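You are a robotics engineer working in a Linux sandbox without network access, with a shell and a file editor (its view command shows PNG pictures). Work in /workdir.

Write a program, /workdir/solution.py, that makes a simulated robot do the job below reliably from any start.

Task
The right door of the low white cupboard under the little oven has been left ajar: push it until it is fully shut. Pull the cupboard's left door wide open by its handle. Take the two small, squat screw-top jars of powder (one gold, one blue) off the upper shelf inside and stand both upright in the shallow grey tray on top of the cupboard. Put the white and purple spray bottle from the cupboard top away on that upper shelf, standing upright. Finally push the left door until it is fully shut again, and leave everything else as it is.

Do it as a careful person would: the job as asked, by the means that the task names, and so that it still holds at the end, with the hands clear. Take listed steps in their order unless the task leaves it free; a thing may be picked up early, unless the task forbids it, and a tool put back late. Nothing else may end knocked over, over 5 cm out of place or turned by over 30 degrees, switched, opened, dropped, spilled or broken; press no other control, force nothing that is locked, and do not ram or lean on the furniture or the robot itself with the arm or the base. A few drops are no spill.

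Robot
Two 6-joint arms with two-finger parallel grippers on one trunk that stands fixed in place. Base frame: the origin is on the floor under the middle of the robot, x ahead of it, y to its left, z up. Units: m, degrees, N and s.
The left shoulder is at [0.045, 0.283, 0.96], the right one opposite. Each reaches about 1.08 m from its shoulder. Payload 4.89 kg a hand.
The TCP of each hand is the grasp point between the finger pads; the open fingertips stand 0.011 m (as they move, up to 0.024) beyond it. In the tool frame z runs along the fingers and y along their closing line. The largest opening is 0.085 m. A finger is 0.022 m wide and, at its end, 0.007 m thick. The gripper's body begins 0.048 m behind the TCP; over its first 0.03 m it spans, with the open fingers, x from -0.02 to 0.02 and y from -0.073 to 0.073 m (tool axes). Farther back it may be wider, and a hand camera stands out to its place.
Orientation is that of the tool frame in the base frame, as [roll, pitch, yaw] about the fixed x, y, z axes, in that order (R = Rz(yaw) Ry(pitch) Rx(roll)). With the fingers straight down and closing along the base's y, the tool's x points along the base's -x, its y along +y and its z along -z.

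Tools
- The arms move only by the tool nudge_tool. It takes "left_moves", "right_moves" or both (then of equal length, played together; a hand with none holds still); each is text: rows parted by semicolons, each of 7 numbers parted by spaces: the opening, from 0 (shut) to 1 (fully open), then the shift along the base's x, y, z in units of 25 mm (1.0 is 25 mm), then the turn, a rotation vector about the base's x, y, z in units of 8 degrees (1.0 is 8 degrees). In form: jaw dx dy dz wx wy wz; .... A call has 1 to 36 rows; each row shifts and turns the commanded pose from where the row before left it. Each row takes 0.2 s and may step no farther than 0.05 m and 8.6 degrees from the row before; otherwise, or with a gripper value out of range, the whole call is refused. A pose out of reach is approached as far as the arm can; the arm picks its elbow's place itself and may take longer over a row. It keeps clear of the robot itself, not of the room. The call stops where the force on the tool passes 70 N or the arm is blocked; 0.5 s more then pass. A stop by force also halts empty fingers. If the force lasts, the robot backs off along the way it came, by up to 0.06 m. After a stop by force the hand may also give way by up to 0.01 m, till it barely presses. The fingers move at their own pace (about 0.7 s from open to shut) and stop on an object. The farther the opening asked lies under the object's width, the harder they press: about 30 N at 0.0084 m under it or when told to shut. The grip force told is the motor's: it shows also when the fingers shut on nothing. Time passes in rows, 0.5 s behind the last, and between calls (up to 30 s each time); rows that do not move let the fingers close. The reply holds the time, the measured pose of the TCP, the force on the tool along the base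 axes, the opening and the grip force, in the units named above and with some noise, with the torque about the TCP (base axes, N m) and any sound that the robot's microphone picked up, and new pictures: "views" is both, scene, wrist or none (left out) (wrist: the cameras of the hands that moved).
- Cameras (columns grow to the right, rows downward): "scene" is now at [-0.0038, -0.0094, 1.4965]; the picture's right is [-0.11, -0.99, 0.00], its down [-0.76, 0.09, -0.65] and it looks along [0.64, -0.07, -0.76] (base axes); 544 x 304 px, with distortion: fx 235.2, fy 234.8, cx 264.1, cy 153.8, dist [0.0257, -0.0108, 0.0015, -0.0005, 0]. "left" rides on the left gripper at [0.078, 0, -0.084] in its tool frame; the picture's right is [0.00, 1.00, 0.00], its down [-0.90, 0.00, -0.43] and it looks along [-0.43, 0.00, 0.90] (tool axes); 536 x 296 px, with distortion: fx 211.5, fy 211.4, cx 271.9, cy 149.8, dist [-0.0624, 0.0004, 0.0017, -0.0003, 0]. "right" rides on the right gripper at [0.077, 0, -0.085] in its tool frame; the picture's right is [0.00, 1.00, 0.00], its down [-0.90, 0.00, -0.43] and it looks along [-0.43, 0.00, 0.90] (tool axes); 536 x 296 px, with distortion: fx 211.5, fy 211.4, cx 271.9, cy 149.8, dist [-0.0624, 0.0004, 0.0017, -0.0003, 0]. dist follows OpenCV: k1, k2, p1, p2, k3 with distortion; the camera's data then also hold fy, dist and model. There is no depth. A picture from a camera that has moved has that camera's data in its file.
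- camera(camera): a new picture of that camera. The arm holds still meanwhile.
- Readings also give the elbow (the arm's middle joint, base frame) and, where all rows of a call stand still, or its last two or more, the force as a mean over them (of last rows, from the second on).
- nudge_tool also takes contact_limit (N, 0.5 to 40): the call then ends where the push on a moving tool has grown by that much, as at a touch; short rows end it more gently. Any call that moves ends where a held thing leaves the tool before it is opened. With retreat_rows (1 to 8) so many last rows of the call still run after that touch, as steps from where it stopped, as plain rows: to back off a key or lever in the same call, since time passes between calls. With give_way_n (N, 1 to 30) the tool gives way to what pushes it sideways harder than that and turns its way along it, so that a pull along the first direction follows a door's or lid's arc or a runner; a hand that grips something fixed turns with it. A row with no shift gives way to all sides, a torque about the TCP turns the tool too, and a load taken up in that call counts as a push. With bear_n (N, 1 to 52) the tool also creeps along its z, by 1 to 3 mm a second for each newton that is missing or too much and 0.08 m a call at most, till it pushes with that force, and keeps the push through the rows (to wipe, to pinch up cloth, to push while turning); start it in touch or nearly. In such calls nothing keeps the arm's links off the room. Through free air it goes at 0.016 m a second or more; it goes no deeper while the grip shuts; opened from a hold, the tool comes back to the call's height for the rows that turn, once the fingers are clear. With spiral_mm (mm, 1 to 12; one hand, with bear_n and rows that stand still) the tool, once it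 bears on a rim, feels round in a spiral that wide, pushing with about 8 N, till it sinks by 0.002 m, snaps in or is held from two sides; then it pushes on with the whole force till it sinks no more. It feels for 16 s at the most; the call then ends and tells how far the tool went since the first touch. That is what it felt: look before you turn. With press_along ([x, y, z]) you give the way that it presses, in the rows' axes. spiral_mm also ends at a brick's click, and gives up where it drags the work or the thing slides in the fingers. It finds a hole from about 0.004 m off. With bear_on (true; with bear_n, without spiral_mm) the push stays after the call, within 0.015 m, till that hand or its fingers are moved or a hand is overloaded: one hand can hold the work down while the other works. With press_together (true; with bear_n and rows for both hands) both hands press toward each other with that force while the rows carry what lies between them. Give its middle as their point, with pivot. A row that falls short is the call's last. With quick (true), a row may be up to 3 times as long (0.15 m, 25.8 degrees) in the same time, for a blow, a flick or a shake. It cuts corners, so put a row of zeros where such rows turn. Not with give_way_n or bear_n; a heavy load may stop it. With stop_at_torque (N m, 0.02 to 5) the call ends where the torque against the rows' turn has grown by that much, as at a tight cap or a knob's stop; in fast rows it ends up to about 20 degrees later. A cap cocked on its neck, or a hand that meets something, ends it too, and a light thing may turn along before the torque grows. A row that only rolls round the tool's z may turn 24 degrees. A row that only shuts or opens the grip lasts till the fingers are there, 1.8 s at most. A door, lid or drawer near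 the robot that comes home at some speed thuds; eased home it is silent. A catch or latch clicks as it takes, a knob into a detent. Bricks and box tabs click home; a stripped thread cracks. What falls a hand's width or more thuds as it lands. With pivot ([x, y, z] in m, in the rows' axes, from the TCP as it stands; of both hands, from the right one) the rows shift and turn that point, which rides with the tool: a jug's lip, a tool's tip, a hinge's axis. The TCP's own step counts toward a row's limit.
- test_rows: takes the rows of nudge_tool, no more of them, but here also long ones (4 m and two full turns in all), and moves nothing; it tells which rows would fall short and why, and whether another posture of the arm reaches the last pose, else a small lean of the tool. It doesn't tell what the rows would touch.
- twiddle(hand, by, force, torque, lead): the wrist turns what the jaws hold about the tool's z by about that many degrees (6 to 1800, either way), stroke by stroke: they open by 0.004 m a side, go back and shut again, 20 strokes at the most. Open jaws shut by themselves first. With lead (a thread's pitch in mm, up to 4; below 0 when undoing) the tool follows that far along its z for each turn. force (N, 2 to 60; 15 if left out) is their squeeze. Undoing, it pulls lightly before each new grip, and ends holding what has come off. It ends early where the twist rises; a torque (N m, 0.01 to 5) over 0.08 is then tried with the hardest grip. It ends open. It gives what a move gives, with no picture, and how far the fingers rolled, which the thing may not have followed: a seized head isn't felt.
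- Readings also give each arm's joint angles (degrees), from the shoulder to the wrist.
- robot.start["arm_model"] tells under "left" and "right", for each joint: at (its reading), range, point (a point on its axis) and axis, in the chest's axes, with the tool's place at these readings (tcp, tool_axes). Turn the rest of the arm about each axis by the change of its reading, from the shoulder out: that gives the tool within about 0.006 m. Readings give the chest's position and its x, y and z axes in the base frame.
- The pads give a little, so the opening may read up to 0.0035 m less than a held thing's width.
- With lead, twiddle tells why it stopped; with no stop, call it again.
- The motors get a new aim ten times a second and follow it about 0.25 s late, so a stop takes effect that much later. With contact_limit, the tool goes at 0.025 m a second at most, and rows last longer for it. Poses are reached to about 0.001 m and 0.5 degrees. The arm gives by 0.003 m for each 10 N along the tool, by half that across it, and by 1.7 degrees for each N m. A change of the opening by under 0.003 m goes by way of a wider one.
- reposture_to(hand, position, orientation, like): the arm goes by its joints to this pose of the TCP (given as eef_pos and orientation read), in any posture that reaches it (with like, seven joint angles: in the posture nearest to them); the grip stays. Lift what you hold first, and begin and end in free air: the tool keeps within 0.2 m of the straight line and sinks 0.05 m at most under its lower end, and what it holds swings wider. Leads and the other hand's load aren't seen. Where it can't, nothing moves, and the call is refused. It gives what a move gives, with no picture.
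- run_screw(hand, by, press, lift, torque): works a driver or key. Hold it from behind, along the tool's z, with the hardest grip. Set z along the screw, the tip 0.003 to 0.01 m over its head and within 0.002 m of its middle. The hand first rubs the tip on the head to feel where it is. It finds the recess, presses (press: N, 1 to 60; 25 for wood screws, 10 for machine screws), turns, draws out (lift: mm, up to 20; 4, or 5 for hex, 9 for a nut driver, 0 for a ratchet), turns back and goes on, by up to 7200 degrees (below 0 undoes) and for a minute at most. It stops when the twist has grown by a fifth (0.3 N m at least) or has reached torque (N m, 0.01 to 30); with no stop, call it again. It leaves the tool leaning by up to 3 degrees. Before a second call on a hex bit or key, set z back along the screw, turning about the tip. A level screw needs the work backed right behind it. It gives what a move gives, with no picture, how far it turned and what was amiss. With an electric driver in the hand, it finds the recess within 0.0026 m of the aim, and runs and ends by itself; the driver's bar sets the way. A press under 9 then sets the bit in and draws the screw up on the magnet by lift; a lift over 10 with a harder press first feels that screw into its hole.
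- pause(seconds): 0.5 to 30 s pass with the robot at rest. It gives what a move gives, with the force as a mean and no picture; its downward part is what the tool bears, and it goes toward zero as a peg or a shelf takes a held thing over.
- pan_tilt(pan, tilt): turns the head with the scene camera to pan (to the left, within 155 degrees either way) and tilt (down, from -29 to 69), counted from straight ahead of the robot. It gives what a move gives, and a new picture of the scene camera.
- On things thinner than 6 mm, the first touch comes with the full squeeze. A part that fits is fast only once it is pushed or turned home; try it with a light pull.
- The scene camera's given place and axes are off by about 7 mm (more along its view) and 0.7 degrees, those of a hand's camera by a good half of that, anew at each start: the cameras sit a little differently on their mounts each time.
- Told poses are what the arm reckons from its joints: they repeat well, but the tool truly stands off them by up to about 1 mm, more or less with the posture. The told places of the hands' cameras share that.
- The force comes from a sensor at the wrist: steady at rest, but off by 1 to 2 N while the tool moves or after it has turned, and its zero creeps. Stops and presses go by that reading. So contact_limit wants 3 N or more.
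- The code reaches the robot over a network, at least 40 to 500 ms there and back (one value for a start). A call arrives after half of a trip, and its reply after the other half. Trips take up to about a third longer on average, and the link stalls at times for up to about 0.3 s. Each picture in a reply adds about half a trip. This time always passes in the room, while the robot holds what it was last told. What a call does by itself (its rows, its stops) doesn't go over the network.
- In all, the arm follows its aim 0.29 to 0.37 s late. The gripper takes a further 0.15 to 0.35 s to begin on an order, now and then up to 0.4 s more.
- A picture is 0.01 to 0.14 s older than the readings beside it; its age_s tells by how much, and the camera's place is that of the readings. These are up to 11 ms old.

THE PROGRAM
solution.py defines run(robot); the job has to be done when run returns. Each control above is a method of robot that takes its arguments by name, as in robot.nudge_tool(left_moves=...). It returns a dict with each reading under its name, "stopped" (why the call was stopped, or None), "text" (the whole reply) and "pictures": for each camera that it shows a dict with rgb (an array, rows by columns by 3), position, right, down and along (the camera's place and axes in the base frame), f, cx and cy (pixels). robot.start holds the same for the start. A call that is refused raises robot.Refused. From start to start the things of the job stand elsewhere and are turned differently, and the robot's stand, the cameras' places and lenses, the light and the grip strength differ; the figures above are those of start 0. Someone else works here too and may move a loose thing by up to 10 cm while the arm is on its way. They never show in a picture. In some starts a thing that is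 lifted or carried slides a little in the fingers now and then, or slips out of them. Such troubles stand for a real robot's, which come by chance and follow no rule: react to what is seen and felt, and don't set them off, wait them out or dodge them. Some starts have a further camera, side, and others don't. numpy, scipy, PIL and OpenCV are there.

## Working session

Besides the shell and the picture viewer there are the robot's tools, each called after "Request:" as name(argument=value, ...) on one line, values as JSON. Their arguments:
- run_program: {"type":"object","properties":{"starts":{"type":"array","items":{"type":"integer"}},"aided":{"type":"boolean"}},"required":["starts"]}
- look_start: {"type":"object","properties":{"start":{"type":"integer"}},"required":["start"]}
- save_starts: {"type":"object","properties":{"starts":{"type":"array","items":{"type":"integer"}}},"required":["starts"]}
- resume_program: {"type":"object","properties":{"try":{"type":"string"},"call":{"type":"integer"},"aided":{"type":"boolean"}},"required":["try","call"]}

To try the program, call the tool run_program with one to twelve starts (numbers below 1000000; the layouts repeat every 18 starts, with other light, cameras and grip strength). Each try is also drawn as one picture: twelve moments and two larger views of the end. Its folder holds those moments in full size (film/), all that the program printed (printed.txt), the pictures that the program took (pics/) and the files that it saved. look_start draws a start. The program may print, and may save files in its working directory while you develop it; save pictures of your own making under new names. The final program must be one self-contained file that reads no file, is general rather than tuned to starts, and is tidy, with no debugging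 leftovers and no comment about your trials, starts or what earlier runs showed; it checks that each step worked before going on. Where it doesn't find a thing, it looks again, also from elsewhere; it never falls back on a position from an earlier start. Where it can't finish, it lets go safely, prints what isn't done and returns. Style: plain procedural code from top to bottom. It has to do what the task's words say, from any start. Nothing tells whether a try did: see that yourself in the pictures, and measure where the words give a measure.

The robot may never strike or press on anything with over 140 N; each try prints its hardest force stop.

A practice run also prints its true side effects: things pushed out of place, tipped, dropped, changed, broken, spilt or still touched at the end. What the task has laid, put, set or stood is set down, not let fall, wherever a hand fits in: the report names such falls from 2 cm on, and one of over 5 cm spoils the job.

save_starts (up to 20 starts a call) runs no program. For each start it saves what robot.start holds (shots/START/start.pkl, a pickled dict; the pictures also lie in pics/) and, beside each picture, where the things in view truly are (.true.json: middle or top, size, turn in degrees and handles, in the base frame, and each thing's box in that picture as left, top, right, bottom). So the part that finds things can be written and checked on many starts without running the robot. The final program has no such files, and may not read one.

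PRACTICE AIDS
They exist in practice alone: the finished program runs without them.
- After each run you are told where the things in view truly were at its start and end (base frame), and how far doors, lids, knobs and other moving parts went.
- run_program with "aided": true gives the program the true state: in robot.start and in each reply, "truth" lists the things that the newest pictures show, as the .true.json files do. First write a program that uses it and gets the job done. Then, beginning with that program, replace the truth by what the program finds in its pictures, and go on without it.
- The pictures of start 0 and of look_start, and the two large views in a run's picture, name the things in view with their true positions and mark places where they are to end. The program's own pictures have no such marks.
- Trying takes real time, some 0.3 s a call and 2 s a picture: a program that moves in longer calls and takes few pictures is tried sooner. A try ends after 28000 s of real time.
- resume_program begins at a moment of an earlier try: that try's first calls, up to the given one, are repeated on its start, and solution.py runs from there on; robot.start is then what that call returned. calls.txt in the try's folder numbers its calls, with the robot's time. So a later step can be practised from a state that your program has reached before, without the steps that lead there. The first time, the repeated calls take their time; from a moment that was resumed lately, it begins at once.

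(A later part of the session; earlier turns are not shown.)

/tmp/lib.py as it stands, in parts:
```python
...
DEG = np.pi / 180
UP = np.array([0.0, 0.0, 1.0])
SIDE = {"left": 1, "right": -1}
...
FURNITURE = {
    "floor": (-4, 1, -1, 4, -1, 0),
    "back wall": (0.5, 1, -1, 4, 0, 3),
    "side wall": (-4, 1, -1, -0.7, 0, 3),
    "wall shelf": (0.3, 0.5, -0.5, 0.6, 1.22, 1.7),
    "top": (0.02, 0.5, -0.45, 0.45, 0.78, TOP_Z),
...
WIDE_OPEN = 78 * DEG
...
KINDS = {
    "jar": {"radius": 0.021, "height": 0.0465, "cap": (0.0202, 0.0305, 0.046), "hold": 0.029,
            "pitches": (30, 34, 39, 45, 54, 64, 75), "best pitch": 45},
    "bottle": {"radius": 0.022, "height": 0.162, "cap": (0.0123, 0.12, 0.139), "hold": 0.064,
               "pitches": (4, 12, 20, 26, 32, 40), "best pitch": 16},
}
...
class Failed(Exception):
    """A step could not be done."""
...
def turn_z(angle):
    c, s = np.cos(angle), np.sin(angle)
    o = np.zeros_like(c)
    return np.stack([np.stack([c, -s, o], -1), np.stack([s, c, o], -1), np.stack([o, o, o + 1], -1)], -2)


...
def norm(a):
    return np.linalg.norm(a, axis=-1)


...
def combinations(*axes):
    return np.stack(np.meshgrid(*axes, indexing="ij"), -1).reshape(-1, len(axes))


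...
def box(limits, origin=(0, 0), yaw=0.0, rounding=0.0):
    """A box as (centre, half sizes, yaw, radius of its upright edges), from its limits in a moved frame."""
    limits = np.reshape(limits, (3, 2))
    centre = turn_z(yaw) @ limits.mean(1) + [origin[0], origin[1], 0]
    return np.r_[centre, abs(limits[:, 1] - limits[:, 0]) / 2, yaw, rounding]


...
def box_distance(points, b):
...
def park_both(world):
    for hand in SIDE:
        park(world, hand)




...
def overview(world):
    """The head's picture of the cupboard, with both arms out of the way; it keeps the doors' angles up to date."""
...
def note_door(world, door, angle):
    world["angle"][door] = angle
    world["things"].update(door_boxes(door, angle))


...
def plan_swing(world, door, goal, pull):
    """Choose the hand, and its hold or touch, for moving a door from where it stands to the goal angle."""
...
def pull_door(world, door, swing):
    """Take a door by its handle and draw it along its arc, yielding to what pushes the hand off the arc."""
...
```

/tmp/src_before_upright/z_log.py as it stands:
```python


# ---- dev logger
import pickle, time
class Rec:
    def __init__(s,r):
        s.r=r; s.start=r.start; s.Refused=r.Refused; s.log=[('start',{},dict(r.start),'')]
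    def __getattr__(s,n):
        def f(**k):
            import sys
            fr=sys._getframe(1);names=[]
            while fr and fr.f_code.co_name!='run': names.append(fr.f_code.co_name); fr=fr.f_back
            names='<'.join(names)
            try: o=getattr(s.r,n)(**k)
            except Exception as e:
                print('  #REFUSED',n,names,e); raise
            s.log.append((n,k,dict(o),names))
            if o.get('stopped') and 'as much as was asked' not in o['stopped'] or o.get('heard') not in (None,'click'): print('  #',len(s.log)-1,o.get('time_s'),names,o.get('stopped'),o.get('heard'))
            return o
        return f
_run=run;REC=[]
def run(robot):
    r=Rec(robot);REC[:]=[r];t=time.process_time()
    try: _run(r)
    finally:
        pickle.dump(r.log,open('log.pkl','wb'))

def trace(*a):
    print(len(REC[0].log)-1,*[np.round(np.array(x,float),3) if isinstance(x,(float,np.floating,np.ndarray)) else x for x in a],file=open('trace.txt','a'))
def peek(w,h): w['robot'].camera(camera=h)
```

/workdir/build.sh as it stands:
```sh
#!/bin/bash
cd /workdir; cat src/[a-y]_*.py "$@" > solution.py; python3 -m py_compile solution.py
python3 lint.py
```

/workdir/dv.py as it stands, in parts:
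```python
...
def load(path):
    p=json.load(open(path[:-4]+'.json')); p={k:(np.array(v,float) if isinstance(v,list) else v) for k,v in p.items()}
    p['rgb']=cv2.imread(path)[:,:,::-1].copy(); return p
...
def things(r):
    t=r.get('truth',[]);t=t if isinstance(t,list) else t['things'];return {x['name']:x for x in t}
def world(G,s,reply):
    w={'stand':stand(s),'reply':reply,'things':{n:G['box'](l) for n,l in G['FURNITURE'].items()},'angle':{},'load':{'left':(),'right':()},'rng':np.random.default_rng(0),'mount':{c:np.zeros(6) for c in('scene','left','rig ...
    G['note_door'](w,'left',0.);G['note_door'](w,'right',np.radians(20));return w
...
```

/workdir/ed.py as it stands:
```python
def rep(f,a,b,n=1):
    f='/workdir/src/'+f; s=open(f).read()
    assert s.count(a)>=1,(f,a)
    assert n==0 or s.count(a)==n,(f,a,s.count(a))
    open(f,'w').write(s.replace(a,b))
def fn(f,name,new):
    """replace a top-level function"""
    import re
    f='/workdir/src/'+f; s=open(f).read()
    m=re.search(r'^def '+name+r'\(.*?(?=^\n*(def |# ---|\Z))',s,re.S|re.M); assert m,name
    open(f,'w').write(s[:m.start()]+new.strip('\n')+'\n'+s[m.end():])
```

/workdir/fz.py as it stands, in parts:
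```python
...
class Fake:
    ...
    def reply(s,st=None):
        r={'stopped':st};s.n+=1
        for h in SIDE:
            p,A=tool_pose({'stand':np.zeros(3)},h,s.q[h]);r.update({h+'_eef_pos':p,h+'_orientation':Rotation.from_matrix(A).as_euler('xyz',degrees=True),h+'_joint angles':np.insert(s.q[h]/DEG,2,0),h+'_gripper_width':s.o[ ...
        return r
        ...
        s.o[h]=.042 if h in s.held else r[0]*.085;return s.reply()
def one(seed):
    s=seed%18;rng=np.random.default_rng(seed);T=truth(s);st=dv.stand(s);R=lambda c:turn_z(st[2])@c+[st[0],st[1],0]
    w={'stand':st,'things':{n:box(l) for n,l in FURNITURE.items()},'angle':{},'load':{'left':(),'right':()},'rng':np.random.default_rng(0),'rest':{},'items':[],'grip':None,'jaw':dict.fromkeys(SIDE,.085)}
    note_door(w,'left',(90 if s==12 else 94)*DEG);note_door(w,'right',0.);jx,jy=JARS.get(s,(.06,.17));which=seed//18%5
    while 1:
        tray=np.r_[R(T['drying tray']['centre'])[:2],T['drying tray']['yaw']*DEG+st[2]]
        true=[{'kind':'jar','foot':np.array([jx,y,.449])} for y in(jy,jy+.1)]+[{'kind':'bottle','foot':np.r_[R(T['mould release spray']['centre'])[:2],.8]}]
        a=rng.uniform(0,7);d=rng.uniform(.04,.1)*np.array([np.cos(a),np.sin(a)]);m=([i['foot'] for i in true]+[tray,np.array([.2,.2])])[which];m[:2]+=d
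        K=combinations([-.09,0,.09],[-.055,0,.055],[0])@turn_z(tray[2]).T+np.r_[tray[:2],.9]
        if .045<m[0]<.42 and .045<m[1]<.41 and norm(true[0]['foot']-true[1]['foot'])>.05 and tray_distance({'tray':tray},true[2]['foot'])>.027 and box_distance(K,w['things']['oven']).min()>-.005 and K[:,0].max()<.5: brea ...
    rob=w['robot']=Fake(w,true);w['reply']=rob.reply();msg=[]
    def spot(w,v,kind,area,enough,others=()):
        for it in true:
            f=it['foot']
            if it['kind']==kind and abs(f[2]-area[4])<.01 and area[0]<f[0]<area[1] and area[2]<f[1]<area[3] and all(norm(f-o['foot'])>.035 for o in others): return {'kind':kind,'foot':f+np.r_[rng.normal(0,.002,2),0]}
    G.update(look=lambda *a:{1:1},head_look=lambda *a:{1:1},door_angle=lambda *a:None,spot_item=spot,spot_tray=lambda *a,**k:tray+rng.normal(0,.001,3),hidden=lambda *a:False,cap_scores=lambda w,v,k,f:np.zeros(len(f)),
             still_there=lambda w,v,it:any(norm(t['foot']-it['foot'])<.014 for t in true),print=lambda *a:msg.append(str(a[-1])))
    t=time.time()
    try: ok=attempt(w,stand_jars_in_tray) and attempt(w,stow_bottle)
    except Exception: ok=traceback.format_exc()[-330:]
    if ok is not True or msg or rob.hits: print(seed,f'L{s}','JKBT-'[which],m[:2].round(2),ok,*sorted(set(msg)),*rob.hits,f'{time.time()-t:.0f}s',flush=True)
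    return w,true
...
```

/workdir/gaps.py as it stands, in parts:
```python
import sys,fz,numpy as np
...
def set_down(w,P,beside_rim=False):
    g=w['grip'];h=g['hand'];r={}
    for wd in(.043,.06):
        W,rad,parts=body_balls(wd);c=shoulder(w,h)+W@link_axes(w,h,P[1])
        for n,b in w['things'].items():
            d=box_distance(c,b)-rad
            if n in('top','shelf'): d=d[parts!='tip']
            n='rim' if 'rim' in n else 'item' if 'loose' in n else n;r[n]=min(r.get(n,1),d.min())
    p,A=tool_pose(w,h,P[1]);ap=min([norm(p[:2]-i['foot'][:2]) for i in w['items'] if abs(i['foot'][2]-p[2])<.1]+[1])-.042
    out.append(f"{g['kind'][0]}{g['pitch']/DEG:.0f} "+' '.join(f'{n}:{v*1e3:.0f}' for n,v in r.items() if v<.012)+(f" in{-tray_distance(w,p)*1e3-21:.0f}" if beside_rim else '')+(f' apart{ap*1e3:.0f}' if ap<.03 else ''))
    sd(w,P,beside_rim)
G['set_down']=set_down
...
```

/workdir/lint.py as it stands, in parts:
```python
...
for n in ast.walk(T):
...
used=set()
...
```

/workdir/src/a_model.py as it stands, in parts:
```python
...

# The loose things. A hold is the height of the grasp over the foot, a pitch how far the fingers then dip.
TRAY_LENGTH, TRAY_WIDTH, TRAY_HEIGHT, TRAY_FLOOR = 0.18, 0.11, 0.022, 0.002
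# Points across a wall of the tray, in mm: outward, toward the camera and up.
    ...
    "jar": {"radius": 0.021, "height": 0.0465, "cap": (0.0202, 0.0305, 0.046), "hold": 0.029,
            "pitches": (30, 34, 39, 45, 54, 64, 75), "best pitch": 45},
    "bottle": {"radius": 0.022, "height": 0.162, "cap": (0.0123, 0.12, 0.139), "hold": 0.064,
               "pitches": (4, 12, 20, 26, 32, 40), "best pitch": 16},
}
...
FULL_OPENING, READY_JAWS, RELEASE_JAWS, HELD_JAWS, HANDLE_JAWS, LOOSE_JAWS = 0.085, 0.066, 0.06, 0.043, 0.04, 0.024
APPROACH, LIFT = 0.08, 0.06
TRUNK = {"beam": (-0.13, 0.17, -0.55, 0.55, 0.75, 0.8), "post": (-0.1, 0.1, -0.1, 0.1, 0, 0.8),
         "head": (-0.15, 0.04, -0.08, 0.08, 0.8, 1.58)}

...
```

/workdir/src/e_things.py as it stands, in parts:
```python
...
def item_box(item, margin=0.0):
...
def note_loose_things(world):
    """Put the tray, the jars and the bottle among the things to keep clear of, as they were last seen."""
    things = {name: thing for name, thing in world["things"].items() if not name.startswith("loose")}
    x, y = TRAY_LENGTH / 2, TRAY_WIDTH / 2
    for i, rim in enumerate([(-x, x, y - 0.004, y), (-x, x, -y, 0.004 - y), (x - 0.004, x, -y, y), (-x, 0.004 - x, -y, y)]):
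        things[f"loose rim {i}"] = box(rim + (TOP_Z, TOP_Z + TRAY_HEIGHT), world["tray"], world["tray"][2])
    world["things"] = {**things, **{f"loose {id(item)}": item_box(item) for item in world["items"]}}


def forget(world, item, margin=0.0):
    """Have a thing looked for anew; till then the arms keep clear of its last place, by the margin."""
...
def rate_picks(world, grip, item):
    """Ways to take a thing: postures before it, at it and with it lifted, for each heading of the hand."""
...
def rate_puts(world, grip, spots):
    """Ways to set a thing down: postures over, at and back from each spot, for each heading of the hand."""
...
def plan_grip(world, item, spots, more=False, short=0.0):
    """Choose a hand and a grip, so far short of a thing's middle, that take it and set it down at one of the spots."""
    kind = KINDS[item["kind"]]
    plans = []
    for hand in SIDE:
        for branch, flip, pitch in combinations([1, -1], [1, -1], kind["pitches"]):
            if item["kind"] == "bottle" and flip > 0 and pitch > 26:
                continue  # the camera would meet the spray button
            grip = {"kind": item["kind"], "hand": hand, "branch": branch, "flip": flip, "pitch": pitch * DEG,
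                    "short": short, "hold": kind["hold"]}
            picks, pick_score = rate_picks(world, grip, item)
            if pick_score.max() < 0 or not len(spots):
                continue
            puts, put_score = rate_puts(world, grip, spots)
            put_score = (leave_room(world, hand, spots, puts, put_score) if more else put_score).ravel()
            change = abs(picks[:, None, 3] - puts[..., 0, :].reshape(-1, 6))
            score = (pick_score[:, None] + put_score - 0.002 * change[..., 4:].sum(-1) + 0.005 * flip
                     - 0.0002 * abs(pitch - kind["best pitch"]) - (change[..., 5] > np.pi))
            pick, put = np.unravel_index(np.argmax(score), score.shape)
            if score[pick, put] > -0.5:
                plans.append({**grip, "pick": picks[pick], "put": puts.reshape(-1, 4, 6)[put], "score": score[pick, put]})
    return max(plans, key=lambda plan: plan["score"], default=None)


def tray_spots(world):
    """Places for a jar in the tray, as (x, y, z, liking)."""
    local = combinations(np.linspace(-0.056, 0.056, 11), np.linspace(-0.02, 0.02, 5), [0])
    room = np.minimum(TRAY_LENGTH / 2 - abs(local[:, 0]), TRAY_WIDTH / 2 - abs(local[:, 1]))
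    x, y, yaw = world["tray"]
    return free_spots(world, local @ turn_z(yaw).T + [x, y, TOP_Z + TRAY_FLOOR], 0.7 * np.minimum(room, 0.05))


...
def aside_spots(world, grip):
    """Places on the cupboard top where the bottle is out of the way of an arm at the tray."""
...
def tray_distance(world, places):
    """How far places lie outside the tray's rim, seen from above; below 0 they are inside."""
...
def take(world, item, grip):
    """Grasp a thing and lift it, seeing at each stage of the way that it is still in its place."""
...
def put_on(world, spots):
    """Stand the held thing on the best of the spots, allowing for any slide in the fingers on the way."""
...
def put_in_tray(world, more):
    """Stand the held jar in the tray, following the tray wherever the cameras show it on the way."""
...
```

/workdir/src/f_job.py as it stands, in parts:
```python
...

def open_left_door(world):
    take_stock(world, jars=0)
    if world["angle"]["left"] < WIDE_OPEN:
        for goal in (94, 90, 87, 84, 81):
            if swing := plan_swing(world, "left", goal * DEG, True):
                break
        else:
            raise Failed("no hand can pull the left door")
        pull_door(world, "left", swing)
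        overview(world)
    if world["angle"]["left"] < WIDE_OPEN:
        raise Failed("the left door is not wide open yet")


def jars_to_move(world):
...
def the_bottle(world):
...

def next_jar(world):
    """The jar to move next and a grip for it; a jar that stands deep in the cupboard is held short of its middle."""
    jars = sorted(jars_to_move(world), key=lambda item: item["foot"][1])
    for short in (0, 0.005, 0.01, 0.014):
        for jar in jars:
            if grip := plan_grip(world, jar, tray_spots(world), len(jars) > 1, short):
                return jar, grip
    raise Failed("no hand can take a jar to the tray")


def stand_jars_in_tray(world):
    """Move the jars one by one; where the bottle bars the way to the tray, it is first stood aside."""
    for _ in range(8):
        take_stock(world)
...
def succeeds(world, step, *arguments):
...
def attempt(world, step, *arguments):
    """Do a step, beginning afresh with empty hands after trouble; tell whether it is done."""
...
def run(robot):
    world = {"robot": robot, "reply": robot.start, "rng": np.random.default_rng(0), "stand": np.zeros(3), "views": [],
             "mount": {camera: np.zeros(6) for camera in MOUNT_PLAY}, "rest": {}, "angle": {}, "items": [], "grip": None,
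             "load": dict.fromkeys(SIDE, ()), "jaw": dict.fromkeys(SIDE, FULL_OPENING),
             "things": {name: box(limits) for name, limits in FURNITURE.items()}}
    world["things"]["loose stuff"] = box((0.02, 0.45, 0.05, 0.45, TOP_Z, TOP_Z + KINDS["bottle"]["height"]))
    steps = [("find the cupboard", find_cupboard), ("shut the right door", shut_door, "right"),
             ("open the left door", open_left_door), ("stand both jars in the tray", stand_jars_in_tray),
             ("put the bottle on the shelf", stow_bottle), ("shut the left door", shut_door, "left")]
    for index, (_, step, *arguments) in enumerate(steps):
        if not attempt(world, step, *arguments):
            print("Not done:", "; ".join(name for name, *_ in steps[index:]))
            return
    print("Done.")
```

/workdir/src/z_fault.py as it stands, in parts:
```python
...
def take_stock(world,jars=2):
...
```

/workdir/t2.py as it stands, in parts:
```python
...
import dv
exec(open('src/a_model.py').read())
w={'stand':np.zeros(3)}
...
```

Request:
run_program(starts=[44], aided=true)

```text
start 44: the program ran to its end; ended at 825 s after 245 calls; force stops 0; side effects: none; picture: runs/019_start44/film.png
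truly, at the start (base frame, m): right cupboard door middle [0.624, -0.365, 0.441], turned to 20.0 degrees (shut 0.0, open 108.0); left cupboard door middle [0.701, 0.094, 0.441], turned to 0.0 degrees (shut 0.0, open 108.0); drying tray middle [0.905, 0.032, 0.811], turned -36.0 degrees; mould release spray middle [0.783, 0.189, 0.87], turned 129.0 degrees; clay oven door middle [0.802, -0.301, 0.943], turned to -0.0 degrees (shut 0.0, open 88.0); spray button middle [0.783, 0.189, 0.954], slid to -0.0 (shut 0.0, open 0.007); clay oven temperature dial middle [0.788, -0.522, 0.992], turned to 0.0 degrees (shut 0.0, open 270.0); clay oven timer dial middle [0.788, -0.522, 0.894], turned to 0.0 degrees (shut 0.0, open 270.0); cordless glue gun middle [0.453, 0.545, 0.766], turned -70.0 degrees; glue gun trigger middle [0.46, 0.553, 0.766], turned to -0.0 degrees (shut 0.0, open 20.0)
truly, at the end (base frame, m): right cupboard door middle [0.701, -0.354, 0.441], turned to -0.0 degrees (shut 0.0, open 108.0); left cupboard door middle [0.701, 0.094, 0.441], turned to -0.0 degrees (shut 0.0, open 108.0); jar of gold mica middle [0.938, 0.02, 0.825], turned -77.0 degrees; drying tray middle [0.905, 0.032, 0.811], turned -36.0 degrees; jar of blue mica middle [0.875, 0.049, 0.825], turned -79.0 degrees; mould release spray middle [0.789, 0.089, 0.519], turned 123.0 degrees; top cupboard shelf top [0.949, -0.13, 0.449], turned -90.0 degrees
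truly, parts that move: right cupboard door turns from 0 (shut) to 108 (open) degrees: 20 at the start, 0 to 20 on the way, -0 at the end; left cupboard door turns from 0 (shut) to 108 (open) degrees: 0 at the start, 0 to 95.3 on the way, -0 at the end; clay oven door turns from 0 (shut) to 88 (open) degrees: -0 at the start, -0 to -0 on the way, -0 at the end; spray button slides from 0 (shut) to 7 (open) mm: -0 at the start, -0 to -0 on the way, -0 at the end; clay oven temperature dial turns from 0 (shut) to 270 (open) degrees: 0 at the start, 0 to 0 on the way, 0 at the end; clay oven timer dial turns from 0 (shut) to 270 (open) degrees: 0 at the start, 0 to 0 on the way, 0 at the end; glue gun trigger turns from 0 (shut) to 20 (open) degrees: -0 at the start, -0 to -0 on the way, -0 at the end; top steel cabinet drawer slides from 0 (shut) to 315 (open) mm: 0 at the start, 0 to 0 on the way, 0 at the end
  inject slip jar
Trouble: the jar is not in the hand
  inject tray belief
  inject jar belief
Trouble: the jar is no longer where it was
  inject tray belief
Trouble: the tray is no longer where it was
  inject bottle belief
  inject slip bottle
Trouble: the bottle slid too far down in the fingers to be carried
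Done.
```

```bash
cd /workdir; ./build.sh src/z_log.py; cat > dz.py <<'E'
from dv import *
import dv,sys,fz
G=fz.G;globals().update({k:v for k,v in G.items() if k[0]!='_'})
def mk(st):
    w={'stand':np.array(st),'things':{n:box(l) for n,l in FURNITURE.items()},'angle':{},'load':{'left':(),'right':()},'rng':np.random.default_rng(0),'rest':{},'items':[],'grip':None,'jaw':dict.fromkeys(SIDE,.085)}
    w['things']['loose stuff']=box((0.02,0.45,0.05,0.45,.8,.962))
    note_door(w,'left',0.);note_door(w,'right',20*DEG);w['robot']=fz.Fake(w,[]);w['reply']=w['robot'].reply();park_both(w);return w
for yaw,x in eval(sys.argv[1]):
    o=[]
    for y in(-.17,-.02,.13,.28,.43,.58):
        try:
            w=mk([x,y,yaw*DEG]);a=plan_swing(w,'right',0.,False);note_door(w,'right',0.)
            for g in(94,90,87,84,81,0):
                if not g or plan_swing(w,'left',g*DEG,True): break
            note_door(w,'left',(g or 90)*DEG);c=plan_swing(w,'left',0.,False);h=c or plan_swing(w,'left',(g or 90)*DEG/2,False)
            o.append(f"{'R' if a else '-'}{g:2d}{'L' if c else 'h' if h else '-'}")
        except Failed as e: o.append('fail')
    print(yaw,x,*o,flush=True)
E
export OMP_NUM_THREADS=1 OPENBLAS_NUM_THREADS=1; timeout 570 python3 dz.py '[(0,x) for x in(-.59,-.64,-.74,-.84,-.94,-1.04)]+[(20,-.8),(-20,-.8)]' > /tmp/f1 2>&1 & timeout 570 python3 dz.py '[(a,x) for a in(-45,45) for x in(-.79,-.89,-.99,-1.09)]' >/tmp/f2 2>&1; wait; cat /tmp/f1 /tmp/f2
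```

```text
0 -0.59 R84L R 0L R 0L R 0L R81L R81L
0 -0.64 R90L R84L R84L R90L R90L R84L
0 -0.74 R94L R94L R94L R94L R94L R94L
0 -0.84 R94L R94L R94L R94L R94L R94L
0 -0.94 R94L R94L R94L R94L R94L R94L
0 -1.04 R94L R94L R87L R94L R94L R94L
20 -0.8 R94L R94L R94L R94L R94L R94L
-20 -0.8 R94L R84L R94L R94L R94L R94L
-45 -0.79 R90L R 0L R 0L R 0L R90L R94L
-45 -0.89 R94L R84L R 0L R84L R94L R94L
-45 -0.99 R94L R94L R94L R94L R94L -94L
-45 -1.09 R94L R94L R94L R94L R94L - 0L
45 -0.79 R94L R94L R94L R94L R 0L R 0L
45 -0.89 R94h R94L R94L R94L R94L R 0L
45 -0.99 R90h R94L R94L R94L R94L R94L
45 -1.09 R87h R94L R94L R94L R94L R94L
```

```bash
cd /workdir; python3 - <<'E'
from ed import *
fn('f_job.py','open_left_door','''def widest_pull(world, door):
    """The swing that opens a door the farthest in one go, or None where none gains anything."""
    for goal in np.array([94, 90, 87, 84, 81, 65, 45]) * DEG:
        if goal > world["angle"][door] + 5 * DEG and (swing := plan_swing(world, door, goal, True)):
            return swing
    return None


def open_left_door(world):
    take_stock(world, jars=0)
    for _ in range(2):
        if swing := widest_pull(world, "left"):
            pull_door(world, "left", swing)
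            overview(world)
    if world["angle"]["left"] < WIDE_OPEN:
        raise Failed("the left door is not wide open yet")
''')
s=open('fz.py').read()
s=s.replace("def one(seed):\n","def one(seed,new=False):\n")
s=s.replace("    rob=w['robot']=Fake(w,true)","""    while new:
        st=w['stand']=np.array([rng.choice([-.64,-.69,-.74,-.79,-.79,-.84]),rng.choice(np.arange(-.17,.5,.05)),0]) if rng.uniform()<.85 else np.array([-.99,-.02,-.785])
        tray=np.array([rng.uniform(.09,.36),rng.uniform(.11,.38),rng.uniform(0,3.14)]);true[2]['foot']=np.array([rng.uniform(.045,.28),rng.uniform(.2,.43),.8])
        jx,jy=rng.uniform(.042,.11),rng.uniform(.16,.23)
        for j in(0,1): true[j]['foot']=np.array([jx,jy+.1*j,.449])
        K=combinations([-.09,0,.09],[-.055,0,.055],[0])@turn_z(tray[2]).T+np.r_[tray[:2],.9];S=np.array([[.045,.283,.96],[.045,-.283,.96]])@turn_z(st[2]).T+[st[0],st[1],0]
        D=[norm(S-p).min() for p in(np.r_[tray[:2],.83],true[2]['foot']+.07*UP,true[0]['foot']+.03*UP,true[1]['foot']+.03*UP)];m=np.r_[st,tray,true[2]['foot'][:2],jx,jy,D]
        if max(D)<1.086 and max(D[2:])<1.03 and tray_distance({'tray':tray},true[2]['foot'])>.055 and box_distance(K,w['things']['oven']).min()>-.003 and K[:,0].min()>-.01 and K[:,1].max()<.48: break
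    rob=w['robot']=Fake(w,true)""")
s=s.replace("m[:2].round(2),ok","m[:None if new else 2].round(2),ok").replace("one(seed)\n","one(seed,len(sys.argv)>2)\n").replace("ok=attempt(w,stand_jars_in_tray) and attempt(w,stow_bottle)","ok=succeeds(w,stow_bottle) or succeeds(w,let_go) and succeeds(w,stow_bottle)")
open('fz.py','w').write(s)
E
./build.sh src/z_log.py; export OMP_NUM_THREADS=1 OPENBLAS_NUM_THREADS=1; (timeout 1500 python3 fz.py 'range(200,280,2)' n > /tmp/f1 2>&1; echo end $? >> /tmp/f1) & (timeout 1500 python3 fz.py 'range(201,280,2)' n > /tmp/f2 2>&1; echo end $? >>/tmp/f2); wait; cat /tmp/f1 /tmp/f2
```

```text
Still running in the background as job /tmp/bash_jobs.1000/92a6cd2ddfdc (pid 5072).
```

```bash
cat /tmp/f1 /tmp/f2
```

```text
206 L8 K [-0.79  0.48  0.    0.33  0.13  2.6   0.19  0.39  0.08  0.19  1.09  0.96  0.96  0.96] False no hand can take a jar to the tray 14s
218 L2 B [-0.84  0.23  0.    0.13  0.18  0.65  0.07  0.37  0.07  0.22  0.97  0.89  1.03  1.01] False no hand can take a jar to the tray 10s
226 L10 B [-0.79  0.23  0.    0.29  0.17  1.77  0.16  0.37  0.1   0.18  1.06  0.92  1.    1.  ] False no hand can take a jar to the tray 6s
end 0
201 L3 K [-0.79  0.23  0.    0.27  0.25  0.48  0.17  0.4   0.11  0.2   1.06  0.93  1.01  1.  ] False no hand can take a jar to the tray 6s
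209 L11 K [-0.79  0.33  0.    0.29  0.3   0.35  0.13  0.39  0.11  0.16  1.08  0.9   0.98  1.  ] False no hand can take a jar to the tray 7s
231 L15 B [-0.64  0.08  0.    0.24  0.22  1.98  0.08  0.41  0.05  0.19  0.86  0.68  0.83  0.81] True the arm finds no free way 56s
241 L7 T [-0.69  0.43  0.    0.3   0.34  2.17  0.14  0.31  0.11  0.16  0.97  0.8   0.89  0.9 ] False the jars do not stay in the tray 195s
251 L17 T [-0.64  0.08  0.    0.25  0.18  0.61  0.08  0.3   0.07  0.21  0.88  0.68  0.83  0.82] True the arm finds no free way 67s
261 L9 - [-0.79  0.13  0.    0.29  0.14  1.22  0.21  0.27  0.1   0.22  1.08  0.97  0.99  0.97] False no hand can take a jar to the tray 16s
269 L17 - [-0.74  0.38  0.    0.33  0.12  1.64  0.09  0.26  0.11  0.21  1.04  0.8   0.94  0.96] False no hand can take a jar to the tray 24s
end 0
```

```bash
cd /workdir; python3 - <<'E'
import pickle
d=pickle.load(open('shots/0/start.pkl','rb'));m=d['arm_model']['left'];J=m['joints'] if isinstance(m,dict) and 'joints' in m else m
print([j['range'] for j in J] if isinstance(J,list) else J['range'])
E
cat > /tmp/q.py <<'E'
import sys,traceback; sys.path.insert(0,'/workdir')
import fz,numpy as np
G=fz.G;globals().update({k:v for k,v in G.items() if k[0]!='_'})
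def tr(*a):
    if a[0]=='take': print('  ',*[round(float(x),3) if not isinstance(x,str) else x for x in a],flush=True)
G['trace']=tr
fw=G['find_way']
def f2(s,g,lo,hi,go,rng):
    try: return fw(s,g,lo,hi,go,rng)
    except Failed: print('  NOWAY',[f.name for f in traceback.extract_stack()[-5:-1]],s.round(2),g.round(2),go(s[None]),go(g[None]));raise
G['find_way']=f2
nj=G['next_jar']
def n2(w):
    try: return nj(w)
    except Failed:
        j=jars_to_move(w)[0];o=[]
        for h in SIDE:
            for b,f,p in combinations([1,-1],[1,-1],KINDS['jar']['pitches']):
                g=dict(kind='jar',hand=h,branch=b,flip=f,pitch=p*DEG,short=.01,hold=.029);a=rate_picks(w,g,j)[1].max()>0;c=(rate_puts(w,g,tray_spots(w))[1].max(1)>0).sum()
                if a or c: o.append(f"{h[0]}{b:+d}{f:+d}:{p}{'P'*int(a)}/{c}")
        print('  ',len(jars_to_move(w)),*o);raise SystemExit
G['next_jar']=n2
for s in eval(sys.argv[1]):
    print(s)
    try: fz.one(s,True)
    except SystemExit: pass
E
export OMP_NUM_THREADS=1 OPENBLAS_NUM_THREADS=1; python3 /tmp/q.py '[231,251,206,261,269,226,209]' > /tmp/f1 & python3 /tmp/q.py '[241]' >/tmp/f2; wait; cat /tmp/f1 /tmp/f2
```

```text
[[-170.0, 170.0], [-95.0, 112.0], [0.0, 0.0], [2.0, 164.0], [-66.0, 273.0], [-170.0, 170.0], [-175.0, 175.0]]
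231
   take jar left 1.0 1.0 54.0 0.0 0.153
   take jar left 1.0 1.0 54.0 0.0 0.133
  NOWAY ['stand_jars_in_tray', 'put_in_tray', 'bring', 'carry'] [0.05 0.29 0.54 0.71] [0.22 0.27 0.93 0.  ] [0.0276] [0.0299]
   take jar left 1.0 1.0 64.0 0.0 0.146
   take bottle left 1.0 1.0 26.0 0.0 0.174
231 L15 B [-0.64  0.08  0.    0.24  0.22  1.98  0.08  0.41  0.05  0.19  0.86  0.68  0.83  0.81] True the arm finds no free way 57s
251
   take jar left 1.0 1.0 45.0 0.0 0.149
   take jar left 1.0 1.0 45.0 0.0 0.14
  NOWAY ['stand_jars_in_tray', 'put_in_tray', 'bring', 'carry'] [0.07 0.31 0.54 0.71] [0.29 0.25 0.93 0.  ] [0.0139] [0.0169]
   take jar left 1.0 1.0 64.0 0.0 0.15
   take bottle left 1.0 1.0 26.0 0.0 0.175
251 L17 T [-0.64  0.08  0.    0.25  0.18  0.61  0.08  0.3   0.07  0.21  0.88  0.68  0.83  0.82] True the arm finds no free way 56s
206
   take jar right 1.0 1.0 45.0 0.0 0.095
   1 r+1+1:30P/0 r+1+1:34P/0 r+1+1:39P/0 r+1+1:45P/0 r+1+1:54P/0 r+1+1:64P/0 r+1-1:30P/0 r+1-1:34P/0 r+1-1:39P/0 r+1-1:45P/0 r+1-1:54P/0 r+1-1:64P/0 r-1+1:30P/0 r-1+1:34P/0 r-1-1:30P/0 r-1-1:34P/0
261
   take bottle left 1.0 1.0 26.0 0.0 0.157
   take jar left 1.0 -1.0 39.0 0.005 0.085
   1 l+1+1:30/6 l+1+1:34/6 l+1+1:39/3 l+1-1:39/3
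269
   take bottle left -1.0 1.0 20.0 0.0 0.157
   take jar right 1.0 1.0 39.0 0.0 0.087
   1 r+1+1:30P/0 r+1+1:34P/0 r+1+1:39P/0 r+1+1:45P/0 r+1+1:54P/0 r+1-1:30P/0 r+1-1:34P/0 r+1-1:39P/0 r+1-1:45P/0 r+1-1:54P/0
226
   take jar right 1.0 1.0 34.0 0.0 0.068
   1 r+1+1:39P/0 r+1+1:45P/0 r+1+1:54P/0 r+1-1:39P/0 r+1-1:45P/0 r+1-1:54P/0
209
   take jar right 1.0 -1.0 45.0 0.0 0.088
   1 r+1+1:30P/0 r+1+1:34P/0 r+1+1:39P/0 r+1+1:45P/0 r+1+1:54P/0 r+1-1:30P/0 r+1-1:34P/0 r+1-1:39P/0 r+1-1:45P/0 r+1-1:54P/0
241
   take bottle left -1.0 1.0 20.0 0.0 0.156
   take bottle right 1.0 1.0 26.0 0.0 0.149
   take bottle right 1.0 1.0 26.0 0.0 0.149
   take bottle right 1.0 1.0 26.0 0.0 0.149
   take bottle right 1.0 1.0 26.0 0.0 0.149
   take bottle right 1.0 1.0 26.0 0.0 0.149
   take bottle right 1.0 1.0 26.0 0.0 0.149
   take bottle right 1.0 1.0 26.0 0.0 0.149
   take bottle right 1.0 1.0 26.0 0.0 0.149
   take bottle right 1.0 1.0 26.0 0.0 0.149
   take bottle right 1.0 1.0 26.0 0.0 0.149
   take bottle right 1.0 1.0 26.0 0.0 0.149
   take bottle right 1.0 1.0 26.0 0.0 0.149
   take bottle right 1.0 1.0 26.0 0.0 0.149
   take bottle right 1.0 1.0 26.0 0.0 0.149
   take bottle right 1.0 1.0 26.0 0.0 0.149
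241 L7 T [-0.69  0.43  0.    0.3   0.34  2.17  0.14  0.31  0.11  0.16  0.97  0.8   0.89  0.9 ] False the jars do not stay in the tray 188s
```

```bash
cd /workdir; python3 - <<'E'
from ed import *
fn('f_job.py','next_jar','''def next_jar(world):
    """The jar to move next and a grip for it; only where room is scarce is it held short of its middle."""
    jars, plans = sorted(jars_to_move(world), key=lambda item: item["foot"][1]), []
    for short in (0, 0.007, 0.014):
        for jar in jars:
            grip = plan_grip(world, jar, tray_spots(world), len(jars) > 1, short)
            if grip and grip["score"] > ROOMY:
                return jar, grip
            plans += [(jar, grip)] if grip else []
    if not plans:
        raise Failed("no hand can take a jar to the tray")
    return max(plans, key=lambda plan: plan[1]["score"] - 0.5 * plan[1]["short"])
''')
fn('f_job.py','stand_jars_in_tray','''def clear_way(world):
    """Stand the bottle aside if it hinders the arm on its way to the tray."""
    bottle, cleared = the_bottle(world), dict(world)
    forget(cleared, bottle)
    note_loose_things(cleared)
    jar, unhindered = next_jar(cleared)
    grip = plan_grip(world, jar, tray_spots(world), len(jars_to_move(world)) > 1, unhindered["short"])
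    if grip is None or grip["score"] < min(unhindered["score"] - 0.012, ROOMY + 0.01):
        spots = aside_spots(cleared, unhindered)
        if aside := plan_grip(world, bottle, spots):
            take(world, bottle, aside)
            put_on(world, spots)
            take_stock(world)


def stand_jars_in_tray(world):
    for _ in range(6):
        take_stock(world)
        if not jars_to_move(world):
            return
        clear_way(world)
        more = len(jars_to_move(world)) > 1
        take(world, *next_jar(world))
        put_in_tray(world, more)
    raise Failed("the jars do not stay in the tray")
''')
rep('a_model.py','APPROACH, LIFT = 0.08, 0.06\n','APPROACH, LIFT = 0.08, 0.06\nROOMY = 0.115  # the score from which a plan for a jar leaves room enough\n')
rep('e_things.py','0.002 * change[..., 4:].sum(-1)','0.002 * change[..., 3:].sum(-1)',2)
rep('e_things.py','np.linspace(-0.056, 0.056, 11), np.linspace(-0.02, 0.02, 5)','np.linspace(-0.058, 0.058, 11), np.linspace(-0.023, 0.023, 5)')
s=open('gaps.py').read().replace("{g['pitch']/DEG:.0f} \"","{g['pitch']/DEG:.0f}/{g['short']*1e3:.0f}/{g['score']*1e3:.0f} \"").replace("v<.012","v<.008");open('gaps.py','w').write(s)
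E
./build.sh src/z_log.py; export OMP_NUM_THREADS=1 OPENBLAS_NUM_THREADS=1; (python3 gaps.py 'range(9)'; python3 fz.py '[206,218,226,201,209]' n) > /tmp/f1 & (python3 gaps.py 'range(9,18)';  python3 fz.py '[231,241,251,261,269]' n) >/tmp/f2; wait; cat /tmp/f1 /tmp/f2
```

```text
0 j64/0/143 left side:7 in34 | j64/0/133  in34 apart16 | b12/0/173 
1 b20/0/151  | j39/0/127 rim:7 in34 | j54/0/133  in11 apart16 | b12/0/172 
2 j54/0/150  in34 | j45/0/150  in34 apart28 | b20/0/174 
3 j39/0/123 rim:7 in34 | j54/0/124 rim:7 in11 apart16 | b20/0/172 
4 j54/0/149  in34 | j64/0/132  in34 apart16 | b20/0/175 
5 j54/0/150  in34 | j45/0/151  in34 apart28 | b20/0/173 
6 j45/0/126  in34 | j54/0/118  in11 apart16 | b12/0/174 
7 j54/0/151  in34 | j54/0/143  in23 apart28 | b12/0/169 
8 j45/0/146  in34 | j45/0/149  in34 apart28 | b12/0/173 
218 L2 B [-0.84  0.23  0.    0.13  0.18  0.65  0.07  0.37  0.07  0.22  0.97  0.89  1.03  1.01] False no hand can take a jar to the tray 11s
201 L3 K [-0.79  0.23  0.    0.27  0.25  0.48  0.17  0.4   0.11  0.2   1.06  0.93  1.01  1.  ] False no hand can take a jar to the tray 13s
209 L11 K [-0.79  0.33  0.    0.29  0.3   0.35  0.13  0.39  0.11  0.16  1.08  0.9   0.98  1.  ] False no hand can take a jar to the tray 17s
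9 b12/0/154  | j45/0/140  in34 | j54/0/133 rim:6 item:6 in23 apart17 | b12/0/174 
10 j45/0/139  in34 | j54/0/149  in34 apart28 | b26/30/204  | b12/0/173 
11 j45/0/151  in34 | j45/0/152  in34 apart28 | b12/0/173 
12 j45/0/151  in34 | j45/0/152  in34 apart28 | b12/0/171 
13 j54/0/129  in34 | j45/0/126  in23 apart16 | b12/0/174 
14 j45/0/140  in34 | j45/0/140  in23 apart16 | b12/0/174 
15 j45/0/147  in34 | j54/0/147  in34 apart16 | b40/0/159 
16 b26/0/146  | j45/0/131  in23 | j39/0/133 rim:7 item:7 in34 apart29 | b12/0/166 
17 j39/0/140 oven:7 rim:7 in34 | j45/0/138  in23 apart16 | b12/0/174 
251 L17 T [-0.64  0.08  0.    0.25  0.18  0.61  0.08  0.3   0.07  0.21  0.88  0.68  0.83  0.82] True the arm finds no free way 78s
261 L9 - [-0.79  0.13  0.    0.29  0.14  1.22  0.21  0.27  0.1   0.22  1.08  0.97  0.99  0.97] False no hand can take a jar to the tray 12s
```

```bash
cd /workdir; python3 - <<'E'
from ed import *
rep('f_job.py','min(unhindered["score"] - 0.012, ROOMY + 0.01)','unhindered["score"] - 0.014')
rep('a_model.py','"best pitch": 45}','"best pitch": 45, "berth": 0.0}')
rep('a_model.py','"best pitch": 16}','"best pitch": 16, "berth": 0.007}')
rep('a_model.py','''# The loose things. A hold is the height of the grasp over the foot, a pitch how far the fingers then dip.
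''','''# The loose things. A cap is (radius, lower rim, upper rim), a hold the height of the grasp over the foot,
# a pitch how far the fingers then dip, in degrees, and a berth the extra room that a passing arm leaves.
''')
rep('e_things.py','''    world["things"] = {**things, **{f"loose {id(item)}": item_box(item) for item in world["items"]}}
''','''    things.update({f"loose {id(item)}": item_box(item, KINDS[item["kind"]]["berth"]) for item in world["items"]})
    world["things"] = things
''')
E
./build.sh src/z_log.py; export OMP_NUM_THREADS=1 OPENBLAS_NUM_THREADS=1; python3 gaps.py 'range(9)' > /tmp/f1 & python3 gaps.py 'range(9,18)' >/tmp/f2; wait; cat /tmp/f1 /tmp/f2
```

```text
0 j64/0/140 left side:5 in23 | b12/0/158  | j54/0/152  in34 | b12/0/172 
1 b20/0/151  | j39/0/127 rim:7 in34 | j54/0/133  in11 apart16 | b12/0/172 
2 j54/0/150  in34 | j45/0/150  in34 apart28 | b20/0/174 
3 j39/0/123 rim:7 in34 | j54/0/124 rim:7 in11 apart16 | b20/0/172 
4 j54/0/149  in34 | j64/0/132  in34 apart16 | b20/0/175 
5 j54/0/150  in34 | j45/0/151  in34 apart28 | b20/0/173 
6 b26/0/151  | j45/0/146  in34 | j45/0/131  in34 apart16 | b40/0/157 
7 j54/0/151  in34 | j54/0/143  in23 apart28 | b12/0/169 
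8 j64/0/143  in34 | j54/0/144  in34 apart16 | b12/0/173 
9 b12/0/154  | j45/0/140  in34 | j54/0/133 rim:6 item:6 in23 apart17 | b12/0/174 
10 j45/0/139  in34 | j54/0/149  in34 apart28 | b26/30/204  | b12/0/173 
11 j45/0/151  in34 | j45/0/152  in34 apart28 | b12/0/173 
12 j45/0/151  in34 | j45/0/152  in34 apart28 | b12/0/171 
13 b12/0/154  | j45/0/144  in34 | j45/0/131 item:8 in23 apart16 | b12/0/174 
14 j45/0/137  in34 | j45/0/130 rim:7 in11 apart16 | b12/0/174 
15 j45/0/147  in34 | j54/0/147  in34 apart16 | b40/0/159 
16 b26/0/146  | j45/0/131  in23 | j39/0/133 rim:7 item:7 in34 apart29 | b12/0/166 
17 b20/0/158  | j45/0/148  in34 | j45/0/142  in34 apart16 | b12/0/169 
```

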